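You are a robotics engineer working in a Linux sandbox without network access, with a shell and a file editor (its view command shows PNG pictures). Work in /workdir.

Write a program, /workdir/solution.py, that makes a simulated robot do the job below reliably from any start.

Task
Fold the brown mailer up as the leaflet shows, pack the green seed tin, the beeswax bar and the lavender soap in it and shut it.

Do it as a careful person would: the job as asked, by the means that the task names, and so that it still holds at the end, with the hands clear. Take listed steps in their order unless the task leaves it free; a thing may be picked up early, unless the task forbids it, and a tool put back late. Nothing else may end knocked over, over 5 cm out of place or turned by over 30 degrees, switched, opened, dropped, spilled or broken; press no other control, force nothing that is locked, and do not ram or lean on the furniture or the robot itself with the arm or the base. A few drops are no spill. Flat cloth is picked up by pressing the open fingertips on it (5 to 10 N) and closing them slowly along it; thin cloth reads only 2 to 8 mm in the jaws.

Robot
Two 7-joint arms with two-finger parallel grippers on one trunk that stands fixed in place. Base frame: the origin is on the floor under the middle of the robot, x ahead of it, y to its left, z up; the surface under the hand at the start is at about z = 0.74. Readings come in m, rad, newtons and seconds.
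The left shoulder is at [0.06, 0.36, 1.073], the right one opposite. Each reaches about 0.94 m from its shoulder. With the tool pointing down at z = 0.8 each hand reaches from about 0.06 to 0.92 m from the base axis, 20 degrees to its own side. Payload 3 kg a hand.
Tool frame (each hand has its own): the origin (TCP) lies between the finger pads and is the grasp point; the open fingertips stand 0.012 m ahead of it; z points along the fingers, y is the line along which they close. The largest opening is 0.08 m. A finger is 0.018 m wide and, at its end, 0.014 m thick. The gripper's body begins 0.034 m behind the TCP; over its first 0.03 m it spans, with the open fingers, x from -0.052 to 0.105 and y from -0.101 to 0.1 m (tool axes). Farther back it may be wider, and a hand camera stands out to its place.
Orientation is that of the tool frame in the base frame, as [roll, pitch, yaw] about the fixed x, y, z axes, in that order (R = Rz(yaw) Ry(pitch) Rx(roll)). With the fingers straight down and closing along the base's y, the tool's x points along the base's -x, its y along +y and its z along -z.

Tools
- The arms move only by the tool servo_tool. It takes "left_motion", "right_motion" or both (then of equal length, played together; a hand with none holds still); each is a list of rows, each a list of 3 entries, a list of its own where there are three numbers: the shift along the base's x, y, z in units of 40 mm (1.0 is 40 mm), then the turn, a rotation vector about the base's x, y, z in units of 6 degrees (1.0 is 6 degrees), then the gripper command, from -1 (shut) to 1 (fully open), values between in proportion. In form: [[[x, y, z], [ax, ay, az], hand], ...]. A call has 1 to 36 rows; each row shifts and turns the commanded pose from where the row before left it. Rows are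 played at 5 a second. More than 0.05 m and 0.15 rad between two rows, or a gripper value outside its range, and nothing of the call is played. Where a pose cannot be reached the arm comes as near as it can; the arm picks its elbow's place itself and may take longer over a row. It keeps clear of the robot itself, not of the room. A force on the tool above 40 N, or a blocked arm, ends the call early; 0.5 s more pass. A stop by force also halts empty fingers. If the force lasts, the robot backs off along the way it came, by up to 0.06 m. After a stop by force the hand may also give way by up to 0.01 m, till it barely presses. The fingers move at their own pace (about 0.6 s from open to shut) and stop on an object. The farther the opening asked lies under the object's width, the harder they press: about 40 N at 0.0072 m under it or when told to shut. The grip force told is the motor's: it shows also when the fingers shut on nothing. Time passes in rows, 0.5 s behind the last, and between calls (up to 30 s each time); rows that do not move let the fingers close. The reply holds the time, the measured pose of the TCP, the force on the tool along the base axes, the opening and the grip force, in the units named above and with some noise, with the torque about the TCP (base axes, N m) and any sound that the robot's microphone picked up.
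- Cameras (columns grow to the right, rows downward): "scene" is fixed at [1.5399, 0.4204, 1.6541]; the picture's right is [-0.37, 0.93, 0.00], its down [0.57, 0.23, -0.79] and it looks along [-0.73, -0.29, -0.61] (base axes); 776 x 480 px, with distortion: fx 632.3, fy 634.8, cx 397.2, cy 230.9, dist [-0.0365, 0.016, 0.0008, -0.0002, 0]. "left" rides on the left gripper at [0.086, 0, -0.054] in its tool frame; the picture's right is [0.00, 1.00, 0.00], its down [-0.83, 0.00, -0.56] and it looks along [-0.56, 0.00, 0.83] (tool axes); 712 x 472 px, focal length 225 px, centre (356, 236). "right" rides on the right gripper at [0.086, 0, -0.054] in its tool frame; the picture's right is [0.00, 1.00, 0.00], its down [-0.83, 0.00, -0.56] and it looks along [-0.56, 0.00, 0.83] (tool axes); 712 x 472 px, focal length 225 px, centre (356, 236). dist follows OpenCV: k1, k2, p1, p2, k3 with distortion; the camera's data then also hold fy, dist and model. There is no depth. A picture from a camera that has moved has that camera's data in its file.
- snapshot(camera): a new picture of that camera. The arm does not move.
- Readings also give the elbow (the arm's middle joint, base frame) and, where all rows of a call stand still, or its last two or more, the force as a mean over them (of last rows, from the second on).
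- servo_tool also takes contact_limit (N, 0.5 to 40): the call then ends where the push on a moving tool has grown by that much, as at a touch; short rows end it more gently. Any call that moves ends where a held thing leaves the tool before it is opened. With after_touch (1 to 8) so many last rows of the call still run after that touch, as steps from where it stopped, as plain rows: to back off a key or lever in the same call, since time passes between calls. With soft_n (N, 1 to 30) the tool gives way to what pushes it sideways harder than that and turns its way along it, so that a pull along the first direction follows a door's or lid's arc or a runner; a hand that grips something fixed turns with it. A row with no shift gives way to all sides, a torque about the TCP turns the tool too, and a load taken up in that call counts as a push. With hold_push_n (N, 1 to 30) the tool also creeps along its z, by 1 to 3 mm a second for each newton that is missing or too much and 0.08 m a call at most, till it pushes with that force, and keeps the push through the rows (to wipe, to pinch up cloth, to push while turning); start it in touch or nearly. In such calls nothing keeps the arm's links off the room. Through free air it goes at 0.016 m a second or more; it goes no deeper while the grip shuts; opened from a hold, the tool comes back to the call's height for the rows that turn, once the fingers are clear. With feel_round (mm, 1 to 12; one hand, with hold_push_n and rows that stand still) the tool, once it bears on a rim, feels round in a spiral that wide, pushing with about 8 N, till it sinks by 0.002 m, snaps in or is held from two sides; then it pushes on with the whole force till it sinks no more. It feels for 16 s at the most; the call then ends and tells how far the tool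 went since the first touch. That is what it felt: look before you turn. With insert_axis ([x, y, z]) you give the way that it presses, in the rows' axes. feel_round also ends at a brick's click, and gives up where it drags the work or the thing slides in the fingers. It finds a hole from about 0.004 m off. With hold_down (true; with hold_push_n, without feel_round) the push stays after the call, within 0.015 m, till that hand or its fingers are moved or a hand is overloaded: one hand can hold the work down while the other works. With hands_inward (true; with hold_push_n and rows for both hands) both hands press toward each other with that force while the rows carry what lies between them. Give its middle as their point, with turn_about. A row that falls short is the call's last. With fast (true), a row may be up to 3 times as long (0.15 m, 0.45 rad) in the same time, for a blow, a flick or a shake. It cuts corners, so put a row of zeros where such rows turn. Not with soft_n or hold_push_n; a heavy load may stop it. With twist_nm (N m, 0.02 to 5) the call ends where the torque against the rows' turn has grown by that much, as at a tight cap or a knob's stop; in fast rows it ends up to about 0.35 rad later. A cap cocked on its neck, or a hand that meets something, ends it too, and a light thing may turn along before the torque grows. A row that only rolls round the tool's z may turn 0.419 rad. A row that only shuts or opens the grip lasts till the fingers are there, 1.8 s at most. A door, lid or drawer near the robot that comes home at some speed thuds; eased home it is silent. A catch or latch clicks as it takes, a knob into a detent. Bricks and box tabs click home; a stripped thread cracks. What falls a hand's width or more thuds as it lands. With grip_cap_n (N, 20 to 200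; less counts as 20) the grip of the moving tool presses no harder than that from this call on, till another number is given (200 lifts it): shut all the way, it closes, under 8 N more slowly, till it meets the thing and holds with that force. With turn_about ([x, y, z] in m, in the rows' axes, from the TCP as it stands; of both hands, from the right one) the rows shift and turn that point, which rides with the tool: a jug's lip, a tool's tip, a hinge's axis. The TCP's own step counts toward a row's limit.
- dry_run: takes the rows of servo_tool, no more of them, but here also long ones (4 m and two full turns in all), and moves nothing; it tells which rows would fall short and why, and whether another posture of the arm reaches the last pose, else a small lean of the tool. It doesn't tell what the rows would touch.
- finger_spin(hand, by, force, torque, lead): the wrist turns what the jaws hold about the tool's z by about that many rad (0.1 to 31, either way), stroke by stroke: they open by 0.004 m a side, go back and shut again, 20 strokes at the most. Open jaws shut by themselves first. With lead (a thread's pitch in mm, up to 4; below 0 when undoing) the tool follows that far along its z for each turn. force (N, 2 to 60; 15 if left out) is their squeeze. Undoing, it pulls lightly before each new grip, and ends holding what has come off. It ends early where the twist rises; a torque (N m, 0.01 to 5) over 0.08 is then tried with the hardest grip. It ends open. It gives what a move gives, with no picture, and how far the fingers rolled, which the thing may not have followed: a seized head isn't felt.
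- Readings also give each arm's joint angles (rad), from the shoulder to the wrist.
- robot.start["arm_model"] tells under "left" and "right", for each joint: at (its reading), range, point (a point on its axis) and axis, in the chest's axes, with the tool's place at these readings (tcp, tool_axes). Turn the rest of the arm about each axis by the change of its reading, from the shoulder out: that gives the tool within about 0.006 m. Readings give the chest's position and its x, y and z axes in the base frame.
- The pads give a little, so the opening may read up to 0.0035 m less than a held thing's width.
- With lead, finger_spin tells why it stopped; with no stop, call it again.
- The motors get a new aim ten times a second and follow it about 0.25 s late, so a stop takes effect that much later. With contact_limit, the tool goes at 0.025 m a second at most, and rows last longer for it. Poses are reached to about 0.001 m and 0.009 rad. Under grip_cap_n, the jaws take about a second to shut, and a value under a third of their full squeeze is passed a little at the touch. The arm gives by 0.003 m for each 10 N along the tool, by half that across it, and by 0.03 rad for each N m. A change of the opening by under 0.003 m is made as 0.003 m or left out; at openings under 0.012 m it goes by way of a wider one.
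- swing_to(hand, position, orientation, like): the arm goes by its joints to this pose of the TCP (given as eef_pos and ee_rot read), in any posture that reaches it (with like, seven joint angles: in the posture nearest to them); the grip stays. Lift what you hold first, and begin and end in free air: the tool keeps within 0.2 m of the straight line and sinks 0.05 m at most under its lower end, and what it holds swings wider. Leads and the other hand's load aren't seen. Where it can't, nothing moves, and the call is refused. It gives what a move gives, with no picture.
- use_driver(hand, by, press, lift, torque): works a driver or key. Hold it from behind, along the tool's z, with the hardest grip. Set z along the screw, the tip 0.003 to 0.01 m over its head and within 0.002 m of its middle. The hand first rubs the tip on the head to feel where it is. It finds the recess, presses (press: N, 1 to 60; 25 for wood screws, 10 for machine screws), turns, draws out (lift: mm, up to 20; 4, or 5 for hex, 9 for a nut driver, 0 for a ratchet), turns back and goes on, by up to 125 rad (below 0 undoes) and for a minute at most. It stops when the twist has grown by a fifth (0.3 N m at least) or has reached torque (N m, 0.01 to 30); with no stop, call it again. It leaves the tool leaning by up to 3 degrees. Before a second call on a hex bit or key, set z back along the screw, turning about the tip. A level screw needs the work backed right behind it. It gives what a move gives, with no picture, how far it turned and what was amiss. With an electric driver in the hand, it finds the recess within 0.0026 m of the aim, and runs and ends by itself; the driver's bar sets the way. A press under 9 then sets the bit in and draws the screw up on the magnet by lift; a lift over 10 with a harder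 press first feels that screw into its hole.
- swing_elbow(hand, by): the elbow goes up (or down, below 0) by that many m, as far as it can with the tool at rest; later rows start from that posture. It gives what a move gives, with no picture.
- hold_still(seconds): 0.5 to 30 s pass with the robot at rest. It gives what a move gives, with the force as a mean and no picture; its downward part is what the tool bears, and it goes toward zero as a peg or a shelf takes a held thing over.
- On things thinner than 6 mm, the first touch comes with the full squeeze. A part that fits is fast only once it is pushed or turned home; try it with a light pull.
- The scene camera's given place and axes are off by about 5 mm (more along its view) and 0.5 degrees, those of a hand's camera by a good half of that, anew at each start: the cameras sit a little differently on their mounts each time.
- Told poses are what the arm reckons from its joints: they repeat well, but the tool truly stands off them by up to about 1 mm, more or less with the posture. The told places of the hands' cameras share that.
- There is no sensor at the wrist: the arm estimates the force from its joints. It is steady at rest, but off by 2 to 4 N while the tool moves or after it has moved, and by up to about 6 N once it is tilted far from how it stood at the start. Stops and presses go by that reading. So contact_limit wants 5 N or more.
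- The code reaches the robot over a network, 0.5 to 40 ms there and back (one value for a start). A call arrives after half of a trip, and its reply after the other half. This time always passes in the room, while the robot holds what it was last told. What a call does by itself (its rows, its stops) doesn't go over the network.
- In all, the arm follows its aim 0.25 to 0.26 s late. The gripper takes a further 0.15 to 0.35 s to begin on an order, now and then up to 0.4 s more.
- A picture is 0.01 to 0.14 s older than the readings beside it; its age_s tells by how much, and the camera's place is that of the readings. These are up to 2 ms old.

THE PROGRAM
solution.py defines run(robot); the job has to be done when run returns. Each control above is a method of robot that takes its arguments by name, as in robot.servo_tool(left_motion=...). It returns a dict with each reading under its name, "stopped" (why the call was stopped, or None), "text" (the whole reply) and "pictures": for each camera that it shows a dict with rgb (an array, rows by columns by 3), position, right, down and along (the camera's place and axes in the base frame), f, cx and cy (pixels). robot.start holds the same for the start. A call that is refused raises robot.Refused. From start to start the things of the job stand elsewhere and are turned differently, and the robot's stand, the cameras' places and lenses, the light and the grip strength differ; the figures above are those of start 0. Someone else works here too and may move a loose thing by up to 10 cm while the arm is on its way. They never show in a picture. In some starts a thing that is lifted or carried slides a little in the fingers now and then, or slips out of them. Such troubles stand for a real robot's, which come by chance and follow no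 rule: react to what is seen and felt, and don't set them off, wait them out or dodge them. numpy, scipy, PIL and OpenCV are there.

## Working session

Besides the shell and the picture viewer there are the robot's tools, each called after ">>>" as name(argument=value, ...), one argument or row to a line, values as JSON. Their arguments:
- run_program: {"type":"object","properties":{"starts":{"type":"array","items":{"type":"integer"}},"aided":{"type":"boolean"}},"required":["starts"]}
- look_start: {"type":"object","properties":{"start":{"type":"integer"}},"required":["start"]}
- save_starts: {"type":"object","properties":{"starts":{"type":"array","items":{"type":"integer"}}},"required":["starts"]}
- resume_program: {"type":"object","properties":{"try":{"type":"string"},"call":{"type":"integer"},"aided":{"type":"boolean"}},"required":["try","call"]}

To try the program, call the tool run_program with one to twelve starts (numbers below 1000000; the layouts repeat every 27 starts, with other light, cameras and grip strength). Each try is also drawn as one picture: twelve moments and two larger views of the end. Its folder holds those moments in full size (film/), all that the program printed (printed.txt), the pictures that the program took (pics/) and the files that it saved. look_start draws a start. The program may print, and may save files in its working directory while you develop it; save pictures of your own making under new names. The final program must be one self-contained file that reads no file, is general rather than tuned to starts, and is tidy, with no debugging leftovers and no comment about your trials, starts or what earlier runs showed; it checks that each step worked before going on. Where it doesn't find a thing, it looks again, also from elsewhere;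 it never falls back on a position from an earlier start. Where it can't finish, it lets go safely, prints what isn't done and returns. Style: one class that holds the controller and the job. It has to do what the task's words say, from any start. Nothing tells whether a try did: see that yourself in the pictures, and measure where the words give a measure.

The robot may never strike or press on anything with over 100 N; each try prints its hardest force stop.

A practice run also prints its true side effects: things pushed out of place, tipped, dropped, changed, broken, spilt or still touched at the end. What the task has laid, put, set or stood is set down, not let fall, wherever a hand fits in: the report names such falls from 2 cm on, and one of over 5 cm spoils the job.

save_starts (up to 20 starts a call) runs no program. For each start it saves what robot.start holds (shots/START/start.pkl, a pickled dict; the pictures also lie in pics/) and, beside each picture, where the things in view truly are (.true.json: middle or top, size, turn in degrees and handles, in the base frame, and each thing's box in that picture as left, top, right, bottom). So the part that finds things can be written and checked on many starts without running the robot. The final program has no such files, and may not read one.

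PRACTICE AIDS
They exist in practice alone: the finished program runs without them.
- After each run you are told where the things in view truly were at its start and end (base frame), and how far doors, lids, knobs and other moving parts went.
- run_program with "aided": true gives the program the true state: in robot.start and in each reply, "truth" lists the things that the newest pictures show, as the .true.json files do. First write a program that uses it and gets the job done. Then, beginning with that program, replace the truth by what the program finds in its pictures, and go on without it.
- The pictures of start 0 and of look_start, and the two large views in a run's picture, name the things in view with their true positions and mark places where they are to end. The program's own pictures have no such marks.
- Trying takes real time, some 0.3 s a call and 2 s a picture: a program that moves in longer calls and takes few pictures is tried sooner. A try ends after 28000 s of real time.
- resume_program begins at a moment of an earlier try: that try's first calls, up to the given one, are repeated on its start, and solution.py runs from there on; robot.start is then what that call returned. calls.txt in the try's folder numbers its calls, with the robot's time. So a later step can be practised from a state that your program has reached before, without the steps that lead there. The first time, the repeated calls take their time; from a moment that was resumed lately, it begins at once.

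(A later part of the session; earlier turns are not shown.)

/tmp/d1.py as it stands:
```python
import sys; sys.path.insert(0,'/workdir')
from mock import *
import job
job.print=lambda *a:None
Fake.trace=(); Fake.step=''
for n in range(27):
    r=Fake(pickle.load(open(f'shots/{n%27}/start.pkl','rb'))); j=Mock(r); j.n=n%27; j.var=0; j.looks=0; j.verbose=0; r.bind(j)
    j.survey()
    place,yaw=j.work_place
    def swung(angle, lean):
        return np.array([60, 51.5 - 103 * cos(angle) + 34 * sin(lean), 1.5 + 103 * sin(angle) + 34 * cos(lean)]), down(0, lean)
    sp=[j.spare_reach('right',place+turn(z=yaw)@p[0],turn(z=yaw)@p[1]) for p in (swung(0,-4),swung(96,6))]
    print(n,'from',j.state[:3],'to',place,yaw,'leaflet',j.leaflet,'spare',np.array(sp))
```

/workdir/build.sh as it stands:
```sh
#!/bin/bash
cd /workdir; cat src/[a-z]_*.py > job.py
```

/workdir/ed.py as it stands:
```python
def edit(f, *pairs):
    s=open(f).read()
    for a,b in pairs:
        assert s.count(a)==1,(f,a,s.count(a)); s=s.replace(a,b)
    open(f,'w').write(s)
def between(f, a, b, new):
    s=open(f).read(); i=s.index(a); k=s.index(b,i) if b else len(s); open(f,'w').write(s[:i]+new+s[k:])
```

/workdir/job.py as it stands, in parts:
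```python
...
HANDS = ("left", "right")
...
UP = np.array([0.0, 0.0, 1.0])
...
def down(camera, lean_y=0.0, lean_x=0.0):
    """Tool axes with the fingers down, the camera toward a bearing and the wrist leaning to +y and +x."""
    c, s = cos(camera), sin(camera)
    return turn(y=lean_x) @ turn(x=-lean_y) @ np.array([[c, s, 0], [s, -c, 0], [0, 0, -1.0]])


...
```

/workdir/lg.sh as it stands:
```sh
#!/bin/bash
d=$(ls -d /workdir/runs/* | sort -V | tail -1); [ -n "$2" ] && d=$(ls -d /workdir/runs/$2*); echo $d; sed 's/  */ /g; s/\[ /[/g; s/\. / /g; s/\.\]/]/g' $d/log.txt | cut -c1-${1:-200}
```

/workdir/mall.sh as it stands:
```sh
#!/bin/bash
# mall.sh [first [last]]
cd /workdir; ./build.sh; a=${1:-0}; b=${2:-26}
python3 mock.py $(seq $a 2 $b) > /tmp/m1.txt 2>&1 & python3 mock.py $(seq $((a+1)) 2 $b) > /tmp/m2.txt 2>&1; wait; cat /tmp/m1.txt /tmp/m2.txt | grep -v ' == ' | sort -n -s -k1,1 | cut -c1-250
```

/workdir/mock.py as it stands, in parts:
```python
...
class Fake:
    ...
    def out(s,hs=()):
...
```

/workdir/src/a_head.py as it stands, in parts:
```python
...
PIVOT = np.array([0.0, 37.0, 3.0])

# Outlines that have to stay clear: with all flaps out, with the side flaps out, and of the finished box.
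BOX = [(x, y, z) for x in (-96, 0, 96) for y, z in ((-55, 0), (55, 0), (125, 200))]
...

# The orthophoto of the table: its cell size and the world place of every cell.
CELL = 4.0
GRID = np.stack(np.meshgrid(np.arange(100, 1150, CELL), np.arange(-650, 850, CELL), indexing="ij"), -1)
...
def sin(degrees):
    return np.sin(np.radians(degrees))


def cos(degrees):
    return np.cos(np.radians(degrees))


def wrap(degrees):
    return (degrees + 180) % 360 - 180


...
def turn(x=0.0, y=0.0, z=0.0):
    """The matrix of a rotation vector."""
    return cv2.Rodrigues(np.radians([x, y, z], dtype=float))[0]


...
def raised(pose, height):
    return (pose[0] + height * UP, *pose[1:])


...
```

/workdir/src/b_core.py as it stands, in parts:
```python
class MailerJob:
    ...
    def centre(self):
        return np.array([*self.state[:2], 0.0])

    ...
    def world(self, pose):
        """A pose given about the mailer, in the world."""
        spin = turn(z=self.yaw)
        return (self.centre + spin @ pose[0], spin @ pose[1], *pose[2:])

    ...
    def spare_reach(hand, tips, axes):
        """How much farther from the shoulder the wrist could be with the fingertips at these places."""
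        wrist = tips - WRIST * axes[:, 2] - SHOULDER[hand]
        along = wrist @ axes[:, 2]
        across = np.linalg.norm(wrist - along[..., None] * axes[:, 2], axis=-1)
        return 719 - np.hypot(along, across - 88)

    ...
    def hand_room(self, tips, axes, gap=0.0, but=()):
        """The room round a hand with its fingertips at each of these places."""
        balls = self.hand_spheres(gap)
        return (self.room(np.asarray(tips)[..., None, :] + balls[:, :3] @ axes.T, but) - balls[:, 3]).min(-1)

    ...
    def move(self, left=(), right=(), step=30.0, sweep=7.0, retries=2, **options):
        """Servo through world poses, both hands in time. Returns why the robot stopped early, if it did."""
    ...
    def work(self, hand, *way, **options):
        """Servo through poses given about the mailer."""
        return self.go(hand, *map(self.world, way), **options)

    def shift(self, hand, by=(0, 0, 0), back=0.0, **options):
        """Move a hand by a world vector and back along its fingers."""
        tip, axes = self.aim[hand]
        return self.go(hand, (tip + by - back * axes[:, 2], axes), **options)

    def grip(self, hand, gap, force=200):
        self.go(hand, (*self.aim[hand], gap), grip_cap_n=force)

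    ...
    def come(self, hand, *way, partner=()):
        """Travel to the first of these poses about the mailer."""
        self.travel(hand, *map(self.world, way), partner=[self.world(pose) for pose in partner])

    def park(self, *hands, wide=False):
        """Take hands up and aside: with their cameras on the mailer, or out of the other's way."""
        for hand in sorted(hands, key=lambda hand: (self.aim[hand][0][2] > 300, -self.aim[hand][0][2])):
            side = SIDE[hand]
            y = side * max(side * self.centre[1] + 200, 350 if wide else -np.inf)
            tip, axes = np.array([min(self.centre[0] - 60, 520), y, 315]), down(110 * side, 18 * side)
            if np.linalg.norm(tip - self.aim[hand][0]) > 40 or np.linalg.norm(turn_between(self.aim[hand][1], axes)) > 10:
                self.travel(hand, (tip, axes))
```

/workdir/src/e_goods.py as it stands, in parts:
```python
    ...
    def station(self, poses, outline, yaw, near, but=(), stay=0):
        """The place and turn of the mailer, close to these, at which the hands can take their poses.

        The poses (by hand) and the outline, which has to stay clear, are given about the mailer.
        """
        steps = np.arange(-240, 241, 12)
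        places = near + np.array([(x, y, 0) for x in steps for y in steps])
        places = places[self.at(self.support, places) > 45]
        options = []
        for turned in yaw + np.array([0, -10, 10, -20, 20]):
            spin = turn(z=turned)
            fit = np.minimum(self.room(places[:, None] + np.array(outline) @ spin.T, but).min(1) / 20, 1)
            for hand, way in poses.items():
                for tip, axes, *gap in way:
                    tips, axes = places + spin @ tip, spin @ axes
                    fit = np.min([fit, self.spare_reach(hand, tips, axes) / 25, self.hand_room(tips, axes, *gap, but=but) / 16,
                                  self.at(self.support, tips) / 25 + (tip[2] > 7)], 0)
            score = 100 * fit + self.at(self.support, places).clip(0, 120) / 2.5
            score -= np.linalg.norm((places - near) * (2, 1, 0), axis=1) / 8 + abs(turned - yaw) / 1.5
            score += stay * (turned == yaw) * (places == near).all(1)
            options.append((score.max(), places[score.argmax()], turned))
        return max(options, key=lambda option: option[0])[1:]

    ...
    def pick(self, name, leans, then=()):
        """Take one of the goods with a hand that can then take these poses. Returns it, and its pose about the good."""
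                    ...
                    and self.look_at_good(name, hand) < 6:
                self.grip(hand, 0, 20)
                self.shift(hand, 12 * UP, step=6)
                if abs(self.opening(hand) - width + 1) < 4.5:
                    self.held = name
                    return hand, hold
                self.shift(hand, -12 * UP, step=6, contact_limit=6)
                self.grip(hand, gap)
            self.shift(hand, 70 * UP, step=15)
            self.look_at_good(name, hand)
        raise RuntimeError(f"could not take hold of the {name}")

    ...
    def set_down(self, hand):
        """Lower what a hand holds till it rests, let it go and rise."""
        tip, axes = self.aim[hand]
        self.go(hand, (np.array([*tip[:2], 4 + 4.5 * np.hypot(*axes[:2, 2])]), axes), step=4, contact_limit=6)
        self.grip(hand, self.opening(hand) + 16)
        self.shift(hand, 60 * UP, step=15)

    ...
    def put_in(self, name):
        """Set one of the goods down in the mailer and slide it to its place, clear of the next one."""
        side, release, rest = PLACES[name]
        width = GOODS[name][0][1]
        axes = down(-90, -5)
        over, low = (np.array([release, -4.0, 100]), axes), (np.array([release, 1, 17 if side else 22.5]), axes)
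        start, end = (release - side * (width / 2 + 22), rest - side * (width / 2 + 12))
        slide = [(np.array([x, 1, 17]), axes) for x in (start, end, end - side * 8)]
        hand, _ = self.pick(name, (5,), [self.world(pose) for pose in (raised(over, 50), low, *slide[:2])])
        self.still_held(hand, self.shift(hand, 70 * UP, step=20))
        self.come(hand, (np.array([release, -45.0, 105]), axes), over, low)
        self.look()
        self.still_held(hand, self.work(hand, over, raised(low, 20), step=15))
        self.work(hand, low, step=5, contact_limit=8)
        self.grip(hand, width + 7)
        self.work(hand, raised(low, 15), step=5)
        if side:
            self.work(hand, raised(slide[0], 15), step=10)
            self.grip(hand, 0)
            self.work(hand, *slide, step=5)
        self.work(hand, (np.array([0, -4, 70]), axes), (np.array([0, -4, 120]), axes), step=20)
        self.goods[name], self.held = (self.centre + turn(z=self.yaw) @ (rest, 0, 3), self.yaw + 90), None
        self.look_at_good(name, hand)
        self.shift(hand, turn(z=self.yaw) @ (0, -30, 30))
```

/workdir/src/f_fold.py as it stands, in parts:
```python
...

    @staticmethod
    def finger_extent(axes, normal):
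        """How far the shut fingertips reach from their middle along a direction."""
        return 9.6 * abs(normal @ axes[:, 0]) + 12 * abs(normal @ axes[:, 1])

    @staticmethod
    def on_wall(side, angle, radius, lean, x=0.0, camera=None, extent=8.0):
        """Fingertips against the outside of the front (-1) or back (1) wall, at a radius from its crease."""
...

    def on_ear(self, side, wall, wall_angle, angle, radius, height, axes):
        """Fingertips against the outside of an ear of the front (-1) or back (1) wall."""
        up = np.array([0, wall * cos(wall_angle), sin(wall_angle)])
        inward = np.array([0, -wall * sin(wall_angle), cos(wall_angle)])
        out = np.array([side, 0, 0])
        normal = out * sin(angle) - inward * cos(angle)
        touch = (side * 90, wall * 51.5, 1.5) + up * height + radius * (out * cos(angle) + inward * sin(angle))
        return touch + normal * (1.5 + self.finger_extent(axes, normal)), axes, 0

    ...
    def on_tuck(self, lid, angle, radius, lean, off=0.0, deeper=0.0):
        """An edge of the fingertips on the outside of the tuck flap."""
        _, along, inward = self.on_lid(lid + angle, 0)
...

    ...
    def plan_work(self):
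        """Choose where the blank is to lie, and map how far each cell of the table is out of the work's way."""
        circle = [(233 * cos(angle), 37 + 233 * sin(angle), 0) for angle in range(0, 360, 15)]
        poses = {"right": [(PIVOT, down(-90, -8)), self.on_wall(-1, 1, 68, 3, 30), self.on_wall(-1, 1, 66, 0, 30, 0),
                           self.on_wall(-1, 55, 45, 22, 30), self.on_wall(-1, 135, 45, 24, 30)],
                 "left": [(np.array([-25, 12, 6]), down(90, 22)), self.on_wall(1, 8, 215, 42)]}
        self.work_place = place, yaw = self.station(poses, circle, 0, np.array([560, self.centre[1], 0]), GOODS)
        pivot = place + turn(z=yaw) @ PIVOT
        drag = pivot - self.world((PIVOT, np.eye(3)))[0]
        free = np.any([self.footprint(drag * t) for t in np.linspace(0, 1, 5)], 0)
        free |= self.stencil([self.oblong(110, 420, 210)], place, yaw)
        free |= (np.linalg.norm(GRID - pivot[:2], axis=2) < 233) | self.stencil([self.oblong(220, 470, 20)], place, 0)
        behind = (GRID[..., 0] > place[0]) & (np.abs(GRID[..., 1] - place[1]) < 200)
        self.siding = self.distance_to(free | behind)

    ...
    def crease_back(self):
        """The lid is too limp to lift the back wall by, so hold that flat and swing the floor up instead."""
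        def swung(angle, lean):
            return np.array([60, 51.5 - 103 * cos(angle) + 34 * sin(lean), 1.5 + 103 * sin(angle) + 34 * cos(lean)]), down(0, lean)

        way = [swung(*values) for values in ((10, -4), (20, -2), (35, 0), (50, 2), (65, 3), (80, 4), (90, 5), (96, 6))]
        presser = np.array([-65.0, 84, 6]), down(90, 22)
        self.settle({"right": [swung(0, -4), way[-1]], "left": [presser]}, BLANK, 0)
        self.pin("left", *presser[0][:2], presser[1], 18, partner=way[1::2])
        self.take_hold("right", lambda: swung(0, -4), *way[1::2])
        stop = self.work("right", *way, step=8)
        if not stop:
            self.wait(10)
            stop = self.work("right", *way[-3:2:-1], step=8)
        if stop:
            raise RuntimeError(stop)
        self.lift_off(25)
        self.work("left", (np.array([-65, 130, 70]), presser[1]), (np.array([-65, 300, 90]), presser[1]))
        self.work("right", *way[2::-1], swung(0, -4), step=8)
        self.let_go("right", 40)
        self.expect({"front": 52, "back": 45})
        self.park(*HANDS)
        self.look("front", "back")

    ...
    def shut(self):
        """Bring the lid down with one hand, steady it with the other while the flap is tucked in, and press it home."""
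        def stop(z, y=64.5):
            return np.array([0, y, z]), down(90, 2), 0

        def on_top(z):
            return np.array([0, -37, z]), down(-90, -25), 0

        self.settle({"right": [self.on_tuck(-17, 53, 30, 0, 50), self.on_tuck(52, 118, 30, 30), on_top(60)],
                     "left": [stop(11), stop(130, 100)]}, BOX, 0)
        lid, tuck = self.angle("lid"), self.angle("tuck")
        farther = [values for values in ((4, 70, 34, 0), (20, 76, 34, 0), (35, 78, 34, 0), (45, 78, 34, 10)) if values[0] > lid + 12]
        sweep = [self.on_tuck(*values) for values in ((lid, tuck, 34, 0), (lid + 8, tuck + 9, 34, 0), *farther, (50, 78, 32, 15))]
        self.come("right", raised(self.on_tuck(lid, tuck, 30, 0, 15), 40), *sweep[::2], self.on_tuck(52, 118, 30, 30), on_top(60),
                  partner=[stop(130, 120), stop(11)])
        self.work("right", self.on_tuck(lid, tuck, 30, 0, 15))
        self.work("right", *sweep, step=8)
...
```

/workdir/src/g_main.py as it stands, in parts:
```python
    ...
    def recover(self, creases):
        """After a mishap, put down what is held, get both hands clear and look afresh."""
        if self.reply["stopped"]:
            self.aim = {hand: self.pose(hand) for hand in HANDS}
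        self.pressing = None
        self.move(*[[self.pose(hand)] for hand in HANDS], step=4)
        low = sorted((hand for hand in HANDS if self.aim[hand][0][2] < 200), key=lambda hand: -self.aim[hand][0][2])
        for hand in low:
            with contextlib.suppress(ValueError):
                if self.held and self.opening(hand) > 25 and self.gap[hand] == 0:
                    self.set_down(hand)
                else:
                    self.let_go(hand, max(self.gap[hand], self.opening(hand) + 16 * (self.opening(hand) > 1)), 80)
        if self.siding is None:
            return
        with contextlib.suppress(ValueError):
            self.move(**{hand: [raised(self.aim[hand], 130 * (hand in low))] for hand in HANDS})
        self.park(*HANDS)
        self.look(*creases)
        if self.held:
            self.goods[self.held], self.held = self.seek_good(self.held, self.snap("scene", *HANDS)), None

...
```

View /workdir/shots/25/pics/000_scene.png

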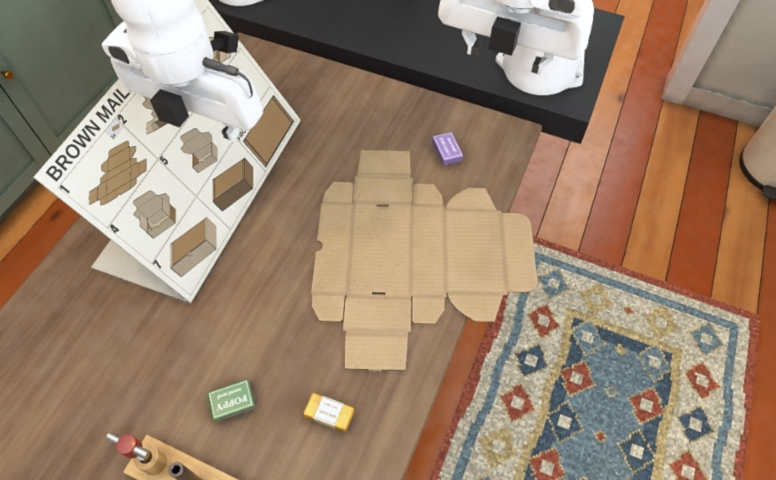

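```bash
cd /workdir && cat > /tmp/e2.py <<'EOF'
from ed import *
edit('src/f_fold.py',
('''return np.array([60, 51.5 - 103 * cos(angle) + 34 * sin(lean), 1.5 + 103 * sin(angle) + 34 * cos(lean)]), down(0, lean)''',
 '''return np.array([-60, 51.5 - 103 * cos(angle) + 34 * sin(lean), 1.5 + 103 * sin(angle) + 34 * cos(lean)]), down(180, lean)'''),
('presser = np.array([-65.0, 84, 6]), down(90, 22)','presser = np.array([65.0, 84, 6]), down(90, 22)'),
('(np.array([-65, 130, 70]), presser[1]), (np.array([-65, 300, 90]), presser[1])','(np.array([65, 130, 70]), presser[1]), (np.array([65, 300, 90]), presser[1])'))
edit('src/e_goods.py',
('''                    fit = np.min([fit, self.spare_reach(hand, tips, axes) / 25, self.hand_room(tips, axes, *gap, but=but) / 16,
''','''                    reach = np.minimum(self.spare_reach(hand, tips, axes), np.linalg.norm((tips - SHOULDER[hand])[:, :2], axis=1) - 300)
                    fit = np.min([fit, reach / 25, self.hand_room(tips, axes, *gap, but=but) / 16,
'''))
EOF
python3 /tmp/e2.py && time ./mall.sh 0 53
```

```text
 0 creasing the back wall [559. -25.   0.] c24 1s arms=-23[Lbulge-Rbody crease_back:1383]
 1 creasing the back wall [557. -35.   0.] c24 1s arms=-21[Lbulge-Rbody crease_back:1383]
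 2 creasing the back wall [567.  75.   0.] c24 1s arms=-41[Lbulge-Rbody crease_back:1383]
 3 creasing the back wall [553. -25.  -0.] c24 1s arms=-23[Lbulge-Rbody crease_back:1383]
 4 creasing the back wall [642. 130.  -4.] c21 1s arms=-48[Lbulge-Rbody crease_back:1383] room=-7[crease_back:1390]
 5 creasing the back wall [572.   8.   0.] c24 1s arms=-30[Lbulge-Rbody crease_back:1383]
 6 creasing the back wall [552.  35.  -0.] c24 1s arms=-32[Lbulge-Rbody crease_back:1383]
 7 creasing the back wall [555. 167.  -0.] c20 1s arms=-64[Lfore-Rwrist crease_back:1383]
 8 creasing the back wall [554. 132.  -0.] c24 1s arms=-50[Lbulge-Rbody crease_back:1383]
 9 creasing the back wall [568.  35.   0.] c24 1s arms=-34[Lbulge-Rbody crease_back:1383]
10 creasing the back wall [565. 172.   0.] c20 1s arms=-61[Lfore-Rwrist crease_back:1383]
11 creasing the back wall [571. 137.   0.] c24 1s arms=-53[Lbulge-Rbody crease_back:1383]
12 creasing the back wall [643. 123.  -0.] c21 0s arms=-58[Lbulge-Rbody crease_back:1383]
12 packing the lavender s [656. 183. -90.] c15 1s miss=-56[put_in:1103<pack:1082] FAIL the right hand is held back put_in:1103<pack:1082 NOTDONE
13 creasing the back wall [554.  28.  -0.] c24 1s arms=-31[Lbulge-Rbody crease_back:1383]
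14 creasing the back wall [558. -30.   0.] c36 1s arms=-22[Lbulge-Rbody crease_back:1383]
15 creasing the back wall [567. 139.   0.] c36 1s arms=-53[Lbulge-Rbody crease_back:1383]
16 creasing the back wall [571. 128.   0.] c24 1s arms=-51[Lbulge-Rbody crease_back:1383]
17 creasing the back wall [561.  -6.   0.] c24 1s arms=-27[Lbulge-Rbody crease_back:1383]
18 creasing the back wall [552.  25.   0.] c24 1s arms=-29[Lbulge-Rbody crease_back:1383]
19 creasing the back wall [564.  62.  -0.] c24 1s arms=-39[Lbulge-Rbody crease_back:1383]
19 packing the beeswax ba [613. 110. -90.] c15 0s room=-1[pick:998<put_in:1094<pack:1082]
20 creasing the back wall [563.  45.  -0.] c24 1s arms=-36[Lbulge-Rbody crease_back:1383]
21 creasing the back wall [557. -24.   0.] c24 1s arms=-23[Lbulge-Rbody crease_back:1383]
22 creasing the back wall [572. -25.   0.] c20 0s arms=-26[Lbulge-Rbody crease_back:1383]
23 creasing the back wall [568. -99.   0.] c24 1s arms=-17[Lbulge-Rbody crease_back:1383]
24 creasing the back wall [553.   1.   0.] c24 1s arms=-25[Lbulge-Rbody crease_back:1383]
25 creasing the back wall [555. 197.   0.] c32 1s arms=-59[Lbar-Rwrist crease_back:1383]
25 shutting the lid       [524. 138.  -0.] c39 2s room=-2[shut:1646]
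26 creasing the back wall [556.  91.   0.] c24 1s arms=-42[Lbulge-Rbody crease_back:1383]
27 creasing the back wall [554.  19. 360.] c36 1s arms=-30[Lbulge-Rbody crease_back:1383]
28 creasing the back wall [555. -20.   0.] c24 1s arms=-23[Lbulge-Rbody crease_back:1383]
29 creasing the back wall [569.  76.   0.] c24 1s arms=-41[Lbulge-Rbody crease_back:1383]
30 creasing the back wall [555. -18.  -0.] c24 1s arms=-24[Lbulge-Rbody crease_back:1383]
30 packing the green seed [613.  42. -90.] c19 1s room=2[travel:515<put_in:1096<pack:1082]
31 creasing the back wall [641. 127.  -4.] c21 1s arms=-48[Lbulge-Rbody crease_back:1383] room=-4[crease_back:1390]
32 creasing the back wall [569.   0.   0.] c24 1s arms=-29[Lbulge-Rbody crease_back:1383]
33 creasing the back wall [ 561.   43. -360.] c24 1s arms=-34[Lbulge-Rbody crease_back:1383]
34 creasing the back wall [550. 156.  -0.] c24 1s arms=-54[Lbulge-Rbody crease_back:1383]
35 creasing the back wall [555. 130.  -0.] c24 1s arms=-50[Lbulge-Rbody crease_back:1383]
36 creasing the back wall [568.  31.   0.] c24 1s arms=-34[Lbulge-Rbody crease_back:1383]
37 creasing the back wall [566. 162. 360.] c20 1s arms=-59[Lbar-Rwrist crease_back:1386]
38 creasing the back wall [562. 148. 360.] c20 1s arms=-59[Lbar-Rwrist crease_back:1386]
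39 creasing the back wall [652. 119.  -0.] c22 1s arms=-58[Lbulge-Rbody crease_back:1383]
40 creasing the back wall [560.  49.  -0.] c24 1s arms=-36[Lbulge-Rbody crease_back:1383]
41 creasing the back wall [556. -22.   0.] c24 1s arms=-23[Lbulge-Rbody crease_back:1383]
41 packing the lavender s [613.  37. -90.] c18 1s miss=-18[put_in:1095<pack:1082]
42 creasing the back wall [568. 133.   0.] c24 1s arms=-52[Lbulge-Rbody crease_back:1383]
43 creasing the back wall [567. 113.   0.] c24 1s arms=-48[Lbulge-Rbody crease_back:1383]
44 creasing the back wall [562.   6.   0.] c24 1s arms=-29[Lbulge-Rbody crease_back:1383]
45 creasing the back wall [551.  35. 360.] c24 1s arms=-32[Lbulge-Rbody crease_back:1383]
46 creasing the back wall [564.  65.  -0.] c24 1s arms=-40[Lbulge-Rbody crease_back:1383]
46 packing the beeswax ba [613.  65. -90.] c15 0s room=-1[pick:998<put_in:1094<pack:1082]
47 creasing the back wall [562.  42.  -0.] c24 1s arms=-36[Lbulge-Rbody crease_back:1383]
48 creasing the back wall [560. -20.   0.] c24 1s arms=-24[Lbulge-Rbody crease_back:1383]
49 creasing the back wall [563. -25.   0.] c24 1s arms=-24[Lbulge-Rbody crease_back:1383]
50 making room            [595. -94. 140.] c53 5s room=-3[clear_table:1041]
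50 creasing the back wall [ 558. -100.    0.] c22 1s arms=-14[Lbulge-Rbody crease_back:1383]
51 creasing the back wall [551.  -0.   0.] c24 1s arms=-25[Lbulge-Rbody crease_back:1383]
52 creasing the back wall [563. 185.   0.] c34 1s arms=-64[Lfore-Rwrist crease_back:1383]
52 shutting the lid       [524. 137.  -0.] c40 2s room=-2[shut:1646]
53 creasing the back wall [563.  85. 360.] c24 1s arms=-43[Lbulge-Rbody crease_back:1383]
real	8m25.832s
user	15m15.296s
sys	0m1.873s
```

```bash
cd /workdir && cat > /tmp/e3.py <<'EOF'
from ed import *
edit('src/f_fold.py',
('''        def swung(angle, lean):
            return np.array([-60, 51.5 - 103 * cos(angle) + 34 * sin(lean), 1.5 + 103 * sin(angle) + 34 * cos(lean)]), down(180, lean)

        way = [swung(*values)''','''        swung = self.floor_swung
        way = [swung(*values)'''),
('presser = np.array([65.0, 84, 6]), down(90, 22)','presser = np.array([-65.0, 84, 6]), down(90, 22)'),
('(np.array([65, 130, 70]), presser[1]), (np.array([65, 300, 90]), presser[1])','(np.array([-65, 130, 70]), presser[1]), (np.array([-65, 300, 90]), presser[1])'),
('''    def on_ear(self, side, wall,''','''    @staticmethod
    def floor_swung(angle, lean):
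        """The jaws on the front wall, with the floor swung up about the back wall's crease."""
        return np.array([60, 51.5 - 103 * cos(angle) + 34 * sin(lean), 1.5 + 103 * sin(angle) + 34 * cos(lean)]), down(0, lean)

    def on_ear(self, side, wall,'''),
('''        circle = [(233 * cos(angle), 37 + 233 * sin(angle), 0) for angle in range(0, 360, 15)]
''','''        yaws = np.linspace(min(wrap(self.yaw), 0) - 10, max(wrap(self.yaw), 0) + 10, 16)
        swept = np.vstack([PIVOT + np.subtract(TIPS, PIVOT) @ turn(z=-yaw) for yaw in yaws])
'''),
('self.on_wall(-1, 55, 45, 22, 30), self.on_wall(-1, 135, 45, 24, 30)],','self.on_wall(-1, 55, 45, 22, 30), self.on_wall(-1, 135, 45, 24, 30), self.floor_swung(96, 6)],'),
('self.station(poses, circle, 0,','self.station(poses, swept, 0,'))
edit('src/a_head.py',
('''
# The orthophoto''','''TIPS = [(x, y, 0) for x in (-217, 217) for y in (-48, 48)] + [(-60, 262, 0), (60, 262, 0)]

# The orthophoto'''),
('# Outlines that have to stay clear: with all flaps out, with the side flaps out, and of the finished box.',
 '# Outlines that have to stay clear: of the finished box, with the side flaps out, of the blank, and its farthest corners.'))
edit('src/e_goods.py',
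('self.come(hand, (np.array([release, -45.0, 105]), axes), over, low)','self.come(hand, (np.array([release, -45.0, 105]), axes), over, low, *slide[:2], out[-1])'),
('''        hand, _ = self.pick(name, (5,), [self.world(pose) for pose in (raised(over, 50), low, *slide[:2])])''',
 '''        out = [(np.array([0, y, z]), axes) for y, z in ((-4, 70), (-4, 120), (-34, 150))]
        hand, _ = self.pick(name, (5,), [self.world(pose) for pose in (over, low, *slide[:2], out[-1])])'''),
('self.work(hand, (np.array([0, -4, 70]), axes), (np.array([0, -4, 120]), axes), step=20)','self.work(hand, *out[:2], step=20)'),
('self.shift(hand, turn(z=self.yaw) @ (0, -30, 30))','self.shift(hand, turn(z=self.yaw) @ (out[2][0] - out[1][0]))'))
EOF
python3 /tmp/e3.py && ./build.sh && python3 /tmp/d1.py | cut -c1-140
```

```text
0 from [638. -13. 174.] to [560. -13.   0.] 0 leaflet (array([ 487., -266.,    0.]), 177.0) spare [176.  97.]
1 from [607. -30. 135.] to [560. -30.   0.] 0 leaflet (array([ 639., -283.,    0.]), 176.0) spare [183. 107.]
2 from [541. 109. 174.] to [560.  73.   0.] 0 leaflet (array([ 490., -226.,    0.]), -172.0) spare [133.  41.]
3 from [541. -34. -46.] to [560. -22.   0.] 0 leaflet (array([ 559., -255.,    0.]), -178.0) spare [180. 102.]
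4 from [632. 202. -95.] to [644. -14.   0.] 0 leaflet (array([976., 170.,   0.]), -88) spare [101.  29.]
5 from [700.   3. 104.] to [560.   3.   0.] 0 leaflet (array([ 517., -273.,    0.]), -179.0) spare [169.  87.]
6 from [ 602.   33. -178.] to [560.  33.   0.] 0 leaflet (array([ 662., -246.,    0.]), -178.0) spare [154.  67.]
7 from [ 551.  177. -148.] to [548. 105.   0.] 0 leaflet (array([ 541., -121.,    0.]), 179.0) spare [125.  27.]
8 from [ 523.  143. -135.] to [548. 107.   0.] 0 leaflet (array([ 653., -164.,    0.]), 178.0) spare [124.  26.]
9 from [645.  33. 118.] to [560.  33.   0.] 0 leaflet (array([ 611., -266.,    0.]), -177.0) spare [154.  67.]
10 from [545. 191. 180.] to [536. 119.   0.] 0 leaflet (array([ 580., -117.,    0.]), -179.0) spare [126.  25.]
11 from [576. 144. 179.] to [548. 108.   0.] 0 leaflet (array([ 551., -132.,    0.]), 173.0) spare [123.  25.]
12 from [650. 282. -72.] to [608.  42.   0.] 0 leaflet (array([976., 182.,   0.]), -88) spare [108.  25.]
13 from [ 588.   27. -146.] to [560.  27.   0.] 0 leaflet (array([ 633., -248.,    0.]), -175.0) spare [157.  71.]
14 from [621. -43. 172.] to [560. -43.   0.] 0 leaflet (array([ 642., -307.,    0.]), 174.0) spare [188. 115.]
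15 from [627. 125.  64.] to [536. 113.   0.] 0 leaflet (array([685., -99.,   0.]), -171.0) spare [130.  30.]
16 from [590. 124. 162.] to [548. 100.   0.] 0 leaflet (array([ 544., -161.,    0.]), -176.0) spare [128.  31.]
17 from [487. -79.   6.] to [560.  -7.   0.] 0 leaflet (array([ 596., -233.,    0.]), -169.0) spare [173.  93.]
18 from [575.  44. 178.] to [560.  32.   0.] 0 leaflet (array([ 555., -262.,    0.]), 180.0) spare [155.  68.]
19 from [ 560.   90. -171.] to [560.  66.   0.] 0 leaflet (array([ 696., -230.,    0.]), -179.0) spare [137.  45.]
20 from [ 517.   49. -123.] to [560.  49.   0.] 0 leaflet (array([ 632., -237.,    0.]), -172.0) spare [146.  57.]
21 from [640. -21.  88.] to [560. -21.   0.] 0 leaflet (array([ 619., -300.,    0.]), -172.0) spare [179. 101.]
22 from [560. -15. 165.] to [560. -15.   0.] 0 leaflet (array([ 561., -287.,    0.]), 175.0) spare [177.  98.]
23 from [ 608. -101.  150.] to [ 560. -101.    0.] 0 leaflet (array([ 693., -323.,    0.]), -166.0) spare [209. 147.]
24 from [573. -50.  29.] to [548.  -2.   0.] 0 leaflet (array([ 551., -233.,    0.]), -169.0) spare [181.  99.]
25 from [589. 232.  22.] to [416. 208.   0.] 0 leaflet (array([597., -18.,   0.]), -177.0) spare [151.  29.]
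26 from [545. 109. 176.] to [560.  85.   0.] 0 leaflet (array([ 533., -203.,    0.]), -176.0) spare [127.  33.]
```

```bash
cd /workdir && (python3 mock.py 4 25 7 15 39 34 41 8 16 > /tmp/m1.txt 2>&1 & python3 mock.py 12 10 31 52 37 42 11 38 26 > /tmp/m2.txt 2>&1; wait; cat /tmp/m1.txt /tmp/m2.txt | cut -c1-220)
```

```text
 4 making room            [632. 202. -95.] c61 5s  NOTDONE
 4 == calls 443 looks 60 robot 1004s cpu 18s
25 raising the front wall [415. 201.   0.] c1 1s  FAIL no free way for the left hand travel:528<travel:530<pin:1345<fold_front:1358 NOTDONE
25 == calls 70 looks 13 robot 152s cpu 6s
 7 making room            [ 551.  177. -148.] c61 3s  NOTDONE
 7 packing the green seed [613. 225. -90.] c4 1s  FAIL no free way for the left hand travel:528<travel:530<pick:995<put_in:1096<pack:1083 NOTDONE
 7 == calls 364 looks 52 robot 867s cpu 15s
15 == calls 401 looks 53 robot 935s cpu 15s
39 making room            [652. 264. -77.] c61 3s  NOTDONE
39 == calls 452 looks 61 robot 1021s cpu 16s
34 making room            [ 570.  164. -144.] c61 3s  NOTDONE
34 packing the green seed [613. 221. -90.] c4 1s  FAIL no free way for the left hand travel:528<travel:530<pick:995<put_in:1096<pack:1083 NOTDONE
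34 == calls 374 looks 53 robot 888s cpu 15s
41 packing the lavender s [613.  37. -90.] c18 1s miss=-18[put_in:1097<pack:1083]
41 == calls 417 looks 56 robot 982s cpu 17s
 8 == calls 413 looks 57 robot 966s cpu 14s
16 == calls 447 looks 62 robot 1025s cpu 17s
12 making room            [650. 282. -72.] c61 3s  NOTDONE
12 == calls 450 looks 61 robot 1017s cpu 16s
10 == calls 434 looks 60 robot 1001s cpu 19s
31 making room            [610. 211. -96.] c61 5s  NOTDONE
31 == calls 442 looks 60 robot 1004s cpu 18s
52 raising the front wall [415. 206.   0.] c1 1s  FAIL no free way for the left hand travel:528<travel:530<pin:1345<fold_front:1358 NOTDONE
52 == calls 68 looks 12 robot 144s cpu 6s
37 == calls 457 looks 64 robot 1051s cpu 19s
42 == calls 402 looks 54 robot 946s cpu 15s
11 == calls 424 looks 60 robot 981s cpu 16s
38 == calls 420 looks 58 robot 985s cpu 16s
26 == calls 462 looks 64 robot 1065s cpu 19s
```

```bash
cd /workdir && ./lg.sh 170 071_start25 | grep -n "PLAN\|^==\|^--\|settle\|TROUBLE" | cut -c1-230 | head -50
```

```text
2:== step 0 finding the things at call 0
10: PLAN (array([560 , 220.1, 0 ]), np.int64(0)) from [588.8 232.1 21.7] leaflet (array([600., -18., 0]), -178) err [-1.4 0.5 -873 ]
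11:-- finding the things: x=589 y=232 yaw=22 est [588.8 232.1 21.7 0 0 0 0 0 0 0 0 0 0 0 0 0 0 0 0 ]
12:== ok finding the things tries 1 real 31s
13:== step 1 making room at call 12
62:TROUBLE RuntimeError('no free way for the left hand') travel:508<travel:510<clear_table:1016
63:-- making room: x=589 y=232 yaw=22 est [588.8 232.1 21.7 0 0 0 0 0 0 0 0 0 0 0 0 0 0 0 0 ]
91:-- making room: x=589 y=232 yaw=22 est [622.5 476.7 -36.8 129 -15.4 -17.8 139.8 -19.3 134.2 85.7 137.4 19.4 60.7 -11 153.4 -3.6 -27.7 -27.7 -14.2]
92:== ok making room tries 2 real 178s
93:== step 2 laying the blank out at call 94
106:TROUBLE RuntimeError('the mailer is not to be made out') track:868<track:1801<look:873<lay_out:1262
107:-- laying the blank out: x=509 y=-28 yaw=15 est [555.4 220.4 -7.1 131.5 -15.7 -16.6 141.5 -22 137.6 75.3 134.9 17.1 64.7 -15.5 156.5 -3.1 -28 -27.7 -13.5]
```

```bash
cd /workdir && ./lg.sh 170 071_start4 | grep -n "PLAN\|^==\|^--\|TROUBLE" | cut -c1-200 | head -24
```

```text
2:== step 0 finding the things at call 0
10: PLAN (array([644 , 94.3, 0 ]), np.int64(0)) from [631.8 202.3 -94.5] leaflet (array([984., 170., 0]), -88)
11:-- finding the things: x=632 y=202 yaw=-95 est [631.8 202.3 -94.5 0 0 0 0 0 0 0 0 0 0 0 0 0 0 0 0 ]
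12:== ok finding the things tries 1 real 29s
13:== step 1 making room at call 12
61:TROUBLE RuntimeError('could not take hold of the beeswax bar') pick:982<clear_table:1007
62:-- making room: x=632 y=202 yaw=-95 est [631.8 202.3 -94.5 0 0 0 0 0 0 0 0 0 0 0 0 0 0 0 0 ]
108:TROUBLE RuntimeError('could not take hold of the beeswax bar') pick:982<clear_table:1007
109:-- making room: x=632 y=202 yaw=-95 est [631.2 202.8 -94.5 -0.7 2 -2.5 -0.5 1.6 0.5 1.9 3.2 -6.2 -1.8 1.6 0.7 3 -1.8 -3 -2.2]
150:TROUBLE RuntimeError('could not take hold of the beeswax bar') pick:982<clear_table:1007
151:-- making room: x=632 y=202 yaw=-95 est [631.2 202.6 -94.5 -0.4 1.9 -2.1 -1 1 0 0.9 13 -15.5 -2.3 0.7 0.2 2.4 -1.2 -2.7 -2.7]
195:TROUBLE RuntimeError('could not take hold of the beeswax bar') pick:982<clear_table:1007
196:-- making room: x=632 y=202 yaw=-95 est [631.3 202.4 -94.5 -0.6 2 -2.2 -1.2 1.5 0.4 0.8 17.1 -19.6 -2.2 1.1 0.5 2.5 3.1 -7.7 -2.6]
205:== FAILED making room tries 4 real 275s
```

```bash
cd /workdir && cat > /tmp/e4.py <<'EOF'
from ed import *
edit('src/f_fold.py',
('''        swung = self.floor_swung
        way = [swung(*values)''','''        def swung(angle, lean):
            return np.array([60, 51.5 - 103 * cos(angle) + 34 * sin(lean), 1.5 + 103 * sin(angle) + 34 * cos(lean)]), down(0, lean)

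        way = [swung(*values)'''),
('''    @staticmethod
    def floor_swung(angle, lean):
        """The jaws on the front wall, with the floor swung up about the back wall's crease."""
        return np.array([60, 51.5 - 103 * cos(angle) + 34 * sin(lean), 1.5 + 103 * sin(angle) + 34 * cos(lean)]), down(0, lean)

''',''),
('''        yaws = np.linspace(min(wrap(self.yaw), 0) - 10, max(wrap(self.yaw), 0) + 10, 16)
        swept = np.vstack([PIVOT + np.subtract(TIPS, PIVOT) @ turn(z=-yaw) for yaw in yaws])
''','''        circle = [(233 * cos(angle), 37 + 233 * sin(angle), 0) for angle in range(0, 360, 15)]
'''),
(', self.floor_swung(96, 6)],','],'),
('self.station(poses, swept, 0,','self.station(poses, circle, 0,'))
edit('src/a_head.py',
('''TIPS = [(x, y, 0) for x in (-217, 217) for y in (-48, 48)] + [(-60, 262, 0), (60, 262, 0)]
''',''),
('# Outlines that have to stay clear: of the finished box, with the side flaps out, of the blank, and its farthest corners.',
 '# Outlines that have to stay clear: of the finished box, with the side flaps out, and with all flaps out.'))
edit('src/b_core.py',('np.array([min(self.centre[0] - 60, 520), y, 315])','np.array([np.clip(self.centre[0] - 60, 440, 520), y, 315])'))
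EOF
python3 /tmp/e4.py && ./build.sh && (python3 mock.py -v 25 -tcreas > /tmp/m1.txt 2>&1 & python3 mock.py 52 12 > /tmp/m2.txt 2>&1; wait; cat /tmp/m1.txt /tmp/m2.txt | cut -c1-200)
```

```text
25 finding the things     [589. 232.  22.] c3 0s 
25 making room            [589. 232.  22.] c45 3s 
25 laying the blank out   [567. 221.   0.] c18 1s 
25 raising the front wall [567. 221.   0.] c17 0s 
    r [ 507. -350.  315.] cam -111 lean 18 [  -9.  -28.   -1.  239.   35.  108. -149.] travel:515<park:542<settle:1229<crease_back:1381
    l [567. 156. 107.] cam 0 lean 10 [  47.   36.   -6.  217.  -22.   69. -254.] travel:515<take_hold:1195<settle:1230<crease_back:1381
    l [567. 156. 107.] cam 0 lean 10 [  47.   36.   -6.  217.  -22.   69. -254.] travel:523<take_hold:1195<settle:1230<crease_back:1381
    l [567. 156.  72.] cam 0 lean 10 [  47.   44.   -6.  217.  -23.   62. -253.] take_hold:1197<settle:1230<crease_back:1381
    l [567. 162.  38.] cam 0 lean 10 [  47.   51.   -7.  216.  -24.   55. -252.] take_hold:1198<settle:1230<crease_back:1381
    l [567. 162.  38.] cam 0 lean 10 [  47.   51.   -7.  216.  -24.   55. -252.] take_hold:1200<settle:1230<crease_back:1381
    l [415. 154.  38.] cam -20 lean 10 [  61.   27.   -9.  262.  -49.   32. -249.] settle:1235<crease_back:1381
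    l [415. 154.  38.] cam -20 lean 10 [  61.   27.   -9.  262.  -49.   32. -249.] let_go:468<settle:1241<crease_back:1381
    l [412. 146.  87.] cam -20 lean 10 [  59.   12.   -3.  264.  -39.   45. -256.] let_go:469<settle:1241<crease_back:1381
    l [412. 146.  87.] cam -20 lean 10 [  59.   12.   -3.  264.  -39.   45. -256.] let_go:470<settle:1241<crease_back:1381
    l [440. 409. 315.] cam 111 lean 18 [ -23.  -45.   -4.  254.   31.  115. -163.] travel:515<park:542<settle:1242<crease_back:1381
    r [440.   9. 315.] cam -111 lean 18 [ 69. -15.   3. 231.  34.  80. -73.] travel:515<park:542<settle:1242<crease_back:1381
    l [440. 409. 435.] cam 111 lean 18 [ -23.  -51.   -5.  229.   28.  146. -154.] travel:514<pin:1338<crease_back:1382
    l [402. 310. 431.] cam 70 lean 22 [-200.  103.  232.  236.  -31.  153. -132.] travel:515<pin:1338<crease_back:1382
    l [402. 310.  91.] cam 70 lean 22 [-170.   76.  140.  276.  -78.   64. -145.] travel:523<pin:1338<crease_back:1382
    l [402. 310.  11.] cam 70 lean 22 [-133.   78.   97.  268.  -96.   43. -139.] pin:1340<crease_back:1382
    l [402. 310.  -1.] cam 70 lean 22 [-128.   80.   91.  266.  -99.   41. -138.] press:454<pin:1341<crease_back:1382
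    l [402. 310.  -8.] cam 70 lean 22 [-126.   81.   88.  265. -101.   39. -137.] press:454<pin:1341<crease_back:1382
    r [472. 136. 105.] cam -20 lean 4 [  86.   54.    1.  191.    3.   63. -195.] travel:515<take_hold:1195<crease_back:1383
    r [472. 136. 105.] cam -20 lean 4 [  86.   54.    1.  191.    3.   63. -195.] travel:523<take_hold:1195<crease_back:1383
    r [472. 136.  70.] cam -20 lean 4 [  86.   61.    1.  190.    3.   57. -195.] take_hold:1197<crease_back:1383
    r [473. 138.  35.] cam -20 lean 4 [  86.   69.    1.  187.    3.   52. -195.] take_hold:1198<crease_back:1383
    r [473. 138.  35.] cam -20 lean 4 [  86.   69.    1.  187.    3.   52. -195.] take_hold:1200<crease_back:1383
    r [514. 251. 138.] cam -20 lean 6 [  95.   99.   -2.   98.   -2.  127. -185.] crease_back:1384
    r [487. 176. 114.] cam -20 lean 2 [  91.   67.   -1.  162.   -0.   88. -189.] crease_back:1387
    l [402. 310.  35.] cam 70 lean 22 [-143.   75.  109.  272.  -88.   48. -143.] lift_off:461<crease_back:1390
    l [475. 514.  90.] cam 70 lean 22 [-175.   84.  124.  235.  -68.   95. -189.] crease_back:1391
    r [473. 138.  35.] cam -20 lean 4 [  86.   69.    1.  187.    3.   52. -195.] crease_back:1392
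    r [473. 138.  35.] cam -20 lean 4 [  86.   69.    1.  187.    3.   52. -195.] let_go:468<crease_back:1393
    r [472. 135.  85.] cam -20 lean 4 [  86.   58.    1.  191.    3.   59. -195.] let_go:469<crease_back:1393
    r [472. 135.  85.] cam -20 lean 4 [  86.   58.    1.  191.    3.   59. -195.] let_go:470<crease_back:1393
    l [440. 409. 315.] cam 111 lean 18 [ -23.  -45.   -4.  254.   31.  115. -163.] travel:515<park:542<crease_back:1395
    r [440.   9. 315.] cam -111 lean 18 [ 69. -15.   3. 231.  34.  80. -73.] travel:515<park:542<crease_back:1395
25 creasing the back wall [435. 209. -20.] c34 1s 
25 standing both walls up [560. 221.   0.] c33 1s 
25 folding the ears in    [ 577.  293. -110.] c31 1s 
25 folding the ears in    [613. 281. -90.] c31 1s 
25 locking a side wall    [613. 281. -90.] c49 0s 
25 locking a side wall    [ 601.  293. -110.] c51 1s 
25 folding a wing         [613. 281. -90.] c31 2s 
25 folding a wing         [613. 281. -90.] c16 1s 
25 folding the tuck flap  [613. 281. -90.] c21 0s 
25 packing the lavender s [613. 281. -90.] c18 1s 
25 packing the green seed [613. 281. -90.] c17 1s 
25 packing the beeswax ba [613. 281. -90.] c17 1s 
25 shutting the lid       [524. 137.  -0.] c39 1s room=-2[shut:1647]
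25 == calls 471 looks 64 robot 1069s cpu 17s
52 shutting the lid       [524. 137.  -0.] c40 1s room=-2[shut:1647]
52 == calls 472 looks 64 robot 1071s cpu 17s
12 == calls 406 looks 54 robot 951s cpu 10s
```

```bash
cd /workdir && sed -n '1647p;1097p;998,999p;1041,1042p' job.py && python3 mock.py 41 -t"packing the lav" | cut -c1-170
```

```text
            if self.look_at_good(name, hand) < 6 and not self.go(hand, pose(), step=6, contact_limit=8) \
                    and self.look_at_good(name, hand) < 6:
            self.still_held(hand, self.go(hand, *way[:-1], raised(way[-1], 10), step=25))
            self.set_down(hand)
        self.come(hand, (np.array([release, -45.0, 105]), axes), over, low, *slide[:2], out[-1])
        self.shift("right", -18 * toward, step=4)
    l [520. 350. 315.] cam 111 lean 18 [  -9.  -24.   -0.  235.   35.  108. -149.] travel:515<park:542<pick:993<put_in:1095<pack:1082
    r [ 348. -166.   77.] cam 73 lean 5 [ -85.   13.  135.  282.  -50.   40. -344.] travel:515<pick:994<put_in:1095<pack:1082
    r [ 348. -166.   77.] cam 73 lean 5 [ -85.   13.  135.  282.  -50.   40. -344.] travel:523<pick:994<put_in:1095<pack:1082
    r [ 348. -166.   31.] cam 73 lean 5 [ -16.   27.   60.  276.  -80.   30. -321.] pick:997<put_in:1095<pack:1082
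    r [ 348. -166.    7.] cam 73 lean 5 [  -6.   36.   46.  271.  -98.   28. -307.] pick:998<put_in:1095<pack:1082
    r [ 348. -166.    7.] cam 73 lean 5 [  -6.   36.   46.  271.  -98.   28. -307.] pick:1000<put_in:1095<pack:1082
    r [ 348. -166.   19.] cam 73 lean 5 [ -11.   32.   53.  274.  -89.   29. -314.] pick:1001<put_in:1095<pack:1082
    r [ 348. -166.   89.] cam 68 lean 5 [ -14.   -4.   76.  284.   -7.   40. -365.] put_in:1096<pack:1082
    r [568.  67. 105.] cam -180 lean 5 [ 73.  59.  -3. 182.  -7.  66.  77.] travel:515<put_in:1097<pack:1082
    r [614.  67.  37.] cam -180 lean 5 [ 69.  81.  -3. 163.  -6.  63.  72.] put_in:1099<pack:1082
    r [614.  67.  17.] cam -180 lean 5 [ 69.  85.  -3. 161.  -6.  61.  72.] put_in:1100<pack:1082
    r [614.  67.  17.] cam -180 lean 5 [ 69.  85.  -3. 161.  -6.  61.  72.] put_in:1101<pack:1082
    r [614.  67.  32.] cam -180 lean 5 [ 69.  82.  -3. 163.  -6.  63.  72.] put_in:1102<pack:1082
    r [614.  26.  32.] cam 180 lean 5 [ 64.  76.  -3. 175.  -6.  56.  67.] put_in:1104<pack:1082
    r [614.  26.  32.] cam 180 lean 5 [ 64.  76.  -3. 175.  -6.  56.  67.] put_in:1105<pack:1082
    r [614.  45.  17.] cam -180 lean 5 [ 66.  82.  -3. 168.  -6.  57.  69.] put_in:1106<pack:1082
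    r [609.  37. 120.] cam -180 lean 5 [ 66.  60.  -3. 176.  -6.  71.  68.] put_in:1107<pack:1082
    r [579.  37. 150.] cam -180 lean 5 [ 69.  48.  -3. 187.  -6.  72.  71.] put_in:1110<pack:1082
41 packing the lavender s [613.  37. -90.] c18 0s miss=-18[put_in:1096<pack:1082]
41 == calls 417 looks 56 robot 982s cpu 13s
```

```bash
cd /workdir && cat > /tmp/e5.py <<'EOF'
from ed import *
edit('src/b_core.py',
('''    def grip(self, hand, gap, force=200):''','''    def rise(self, hand, height):
        """Go straight up, or as far up as the arm can."""
        with contextlib.suppress(ValueError):
            return self.shift(hand, height * UP, step=18)

    def grip(self, hand, gap, force=200):'''))
edit('src/e_goods.py',
('self.shift(hand, 70 * UP, step=15)','self.rise(hand, 70)'),
('self.shift(hand, 60 * UP, step=15)','self.rise(hand, 60)'),
('self.shift(hand, 70 * UP, step=20)','self.rise(hand, 70)'))
edit('src/g_main.py',
('''        with contextlib.suppress(ValueError):
            self.move(**{hand: [raised(self.aim[hand], 130 * (hand in low))] for hand in HANDS})
''','''        for hand in low:
            self.rise(hand, 130)
'''))
edit('src/f_fold.py',
('self.on_tuck(52, 118, 30, 30), on_top(60)],','self.on_tuck(69, 111, 24, 30, deeper=-22), on_top(60)],'))
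EOF
python3 /tmp/e5.py && ./build.sh && cat t6.py | head -60; ls runs/071_start24 | tail -12; ls -d runs/069*
```

```text
"""t6.py run[,run] [n..] [K=v] [stress=mm] : tracker on dumped looks"""
from rp import *
stress=0; show=0; every=1; CR=None
for a in sys.argv[2:]:
    if '=' in a:
        k,v=a.split('='); globals()[k]=eval(v); setattr(job,k,eval(v))
ns=[int(a) for a in sys.argv[2:] if '=' not in a]; rows=[]; rng=np.random.default_rng(0)
for run in sys.argv[1].split(','):
    E=[]; S=[]; bad=0; t=time.time()
    for n in ns or dumps(run,'look')[::every]:
        j=at(run,n,'look'); d=j.dump; cr=d['creases']; true=d['true']
        if len(cr)>10 or CR is not None: cr=CR or (("front","back","lid") if true[3]>20 else ()); j.state[3:]=np.where([c in cr for c in CREASES],j.state[3:],true[3:])
        else: j.state[3:]=np.where((np.abs(j.state[3:]-true[3:])>20)&[c not in cr for c in CREASES],true[3:],j.state[3:])
        if np.abs(j.state-true)[:2].max()>100: j.state[:3]=true[:3]
        if stress: a=rng.uniform(0,360); j.state[:3]=true[:3]+(stress*cos(a),stress*sin(a),rng.uniform(-25,25))
        start=j.state.copy()
        try: j.track(j.views,cr); lost=''
        except RuntimeError: lost='LOST'
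        e=j.state-true; est=j.state.copy(); j.state=true.copy(); ts=j.agreement(j.views,0.8)[0]; j.state=est
        false=max([f[0] for f in j.fits if np.abs(f[1]-true)[:3].max()>10],default=-99); good=max([f[0] for f in j.fits if np.abs(f[1]-true)[:3].max()<=10],default=-99); S.append((good,false))
        w=lost or np.abs(e[:3]).max()>3 or max([abs(e[3+CREASES.index(c)]) for c in cr],default=0)>6; bad+=bool(w)
        if not w: E.append(e[:3])
        if w or ns or good-false<40: print(run[4:],n,f"{d['where'][9:40]:24.24} t{d['T']['brown mailer']['tilt']:.0f} {lost} ERR {fmt(e):40} |was {fmt(start-true,8):25} | {ts:.0f}",[round(f[0]) for f in j.fits],flush=True)
        if show: rows.append(np.hstack([crop(j,v,p['rgb'],[(true,(0,255,0)),(est,(255,0,0))]) for v,(c,p) in zip(j.views,j.pics)]))
    S=np.array(S); print(run,'n',len(S),'bad',bad,'rms',np.sqrt(np.mean(np.square(E),0)).round(2) if E else '','good min/med',S[:,0].min().round(),np.median(S[:,0]).round(),'false max',np.sort(S[:,1])[-3:].round(),f'{time.time()-t:.0f}s')
if rows: cv2.imwrite('pics/o.png',np.vstack(rows))
step06.pkl
step07.pkl
step08.pkl
step09.pkl
step10.pkl
step11.pkl
step12.pkl
step13.pkl
step14.pkl
step15.pkl
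step16.pkl
survey.pkl
runs/069_start14
```

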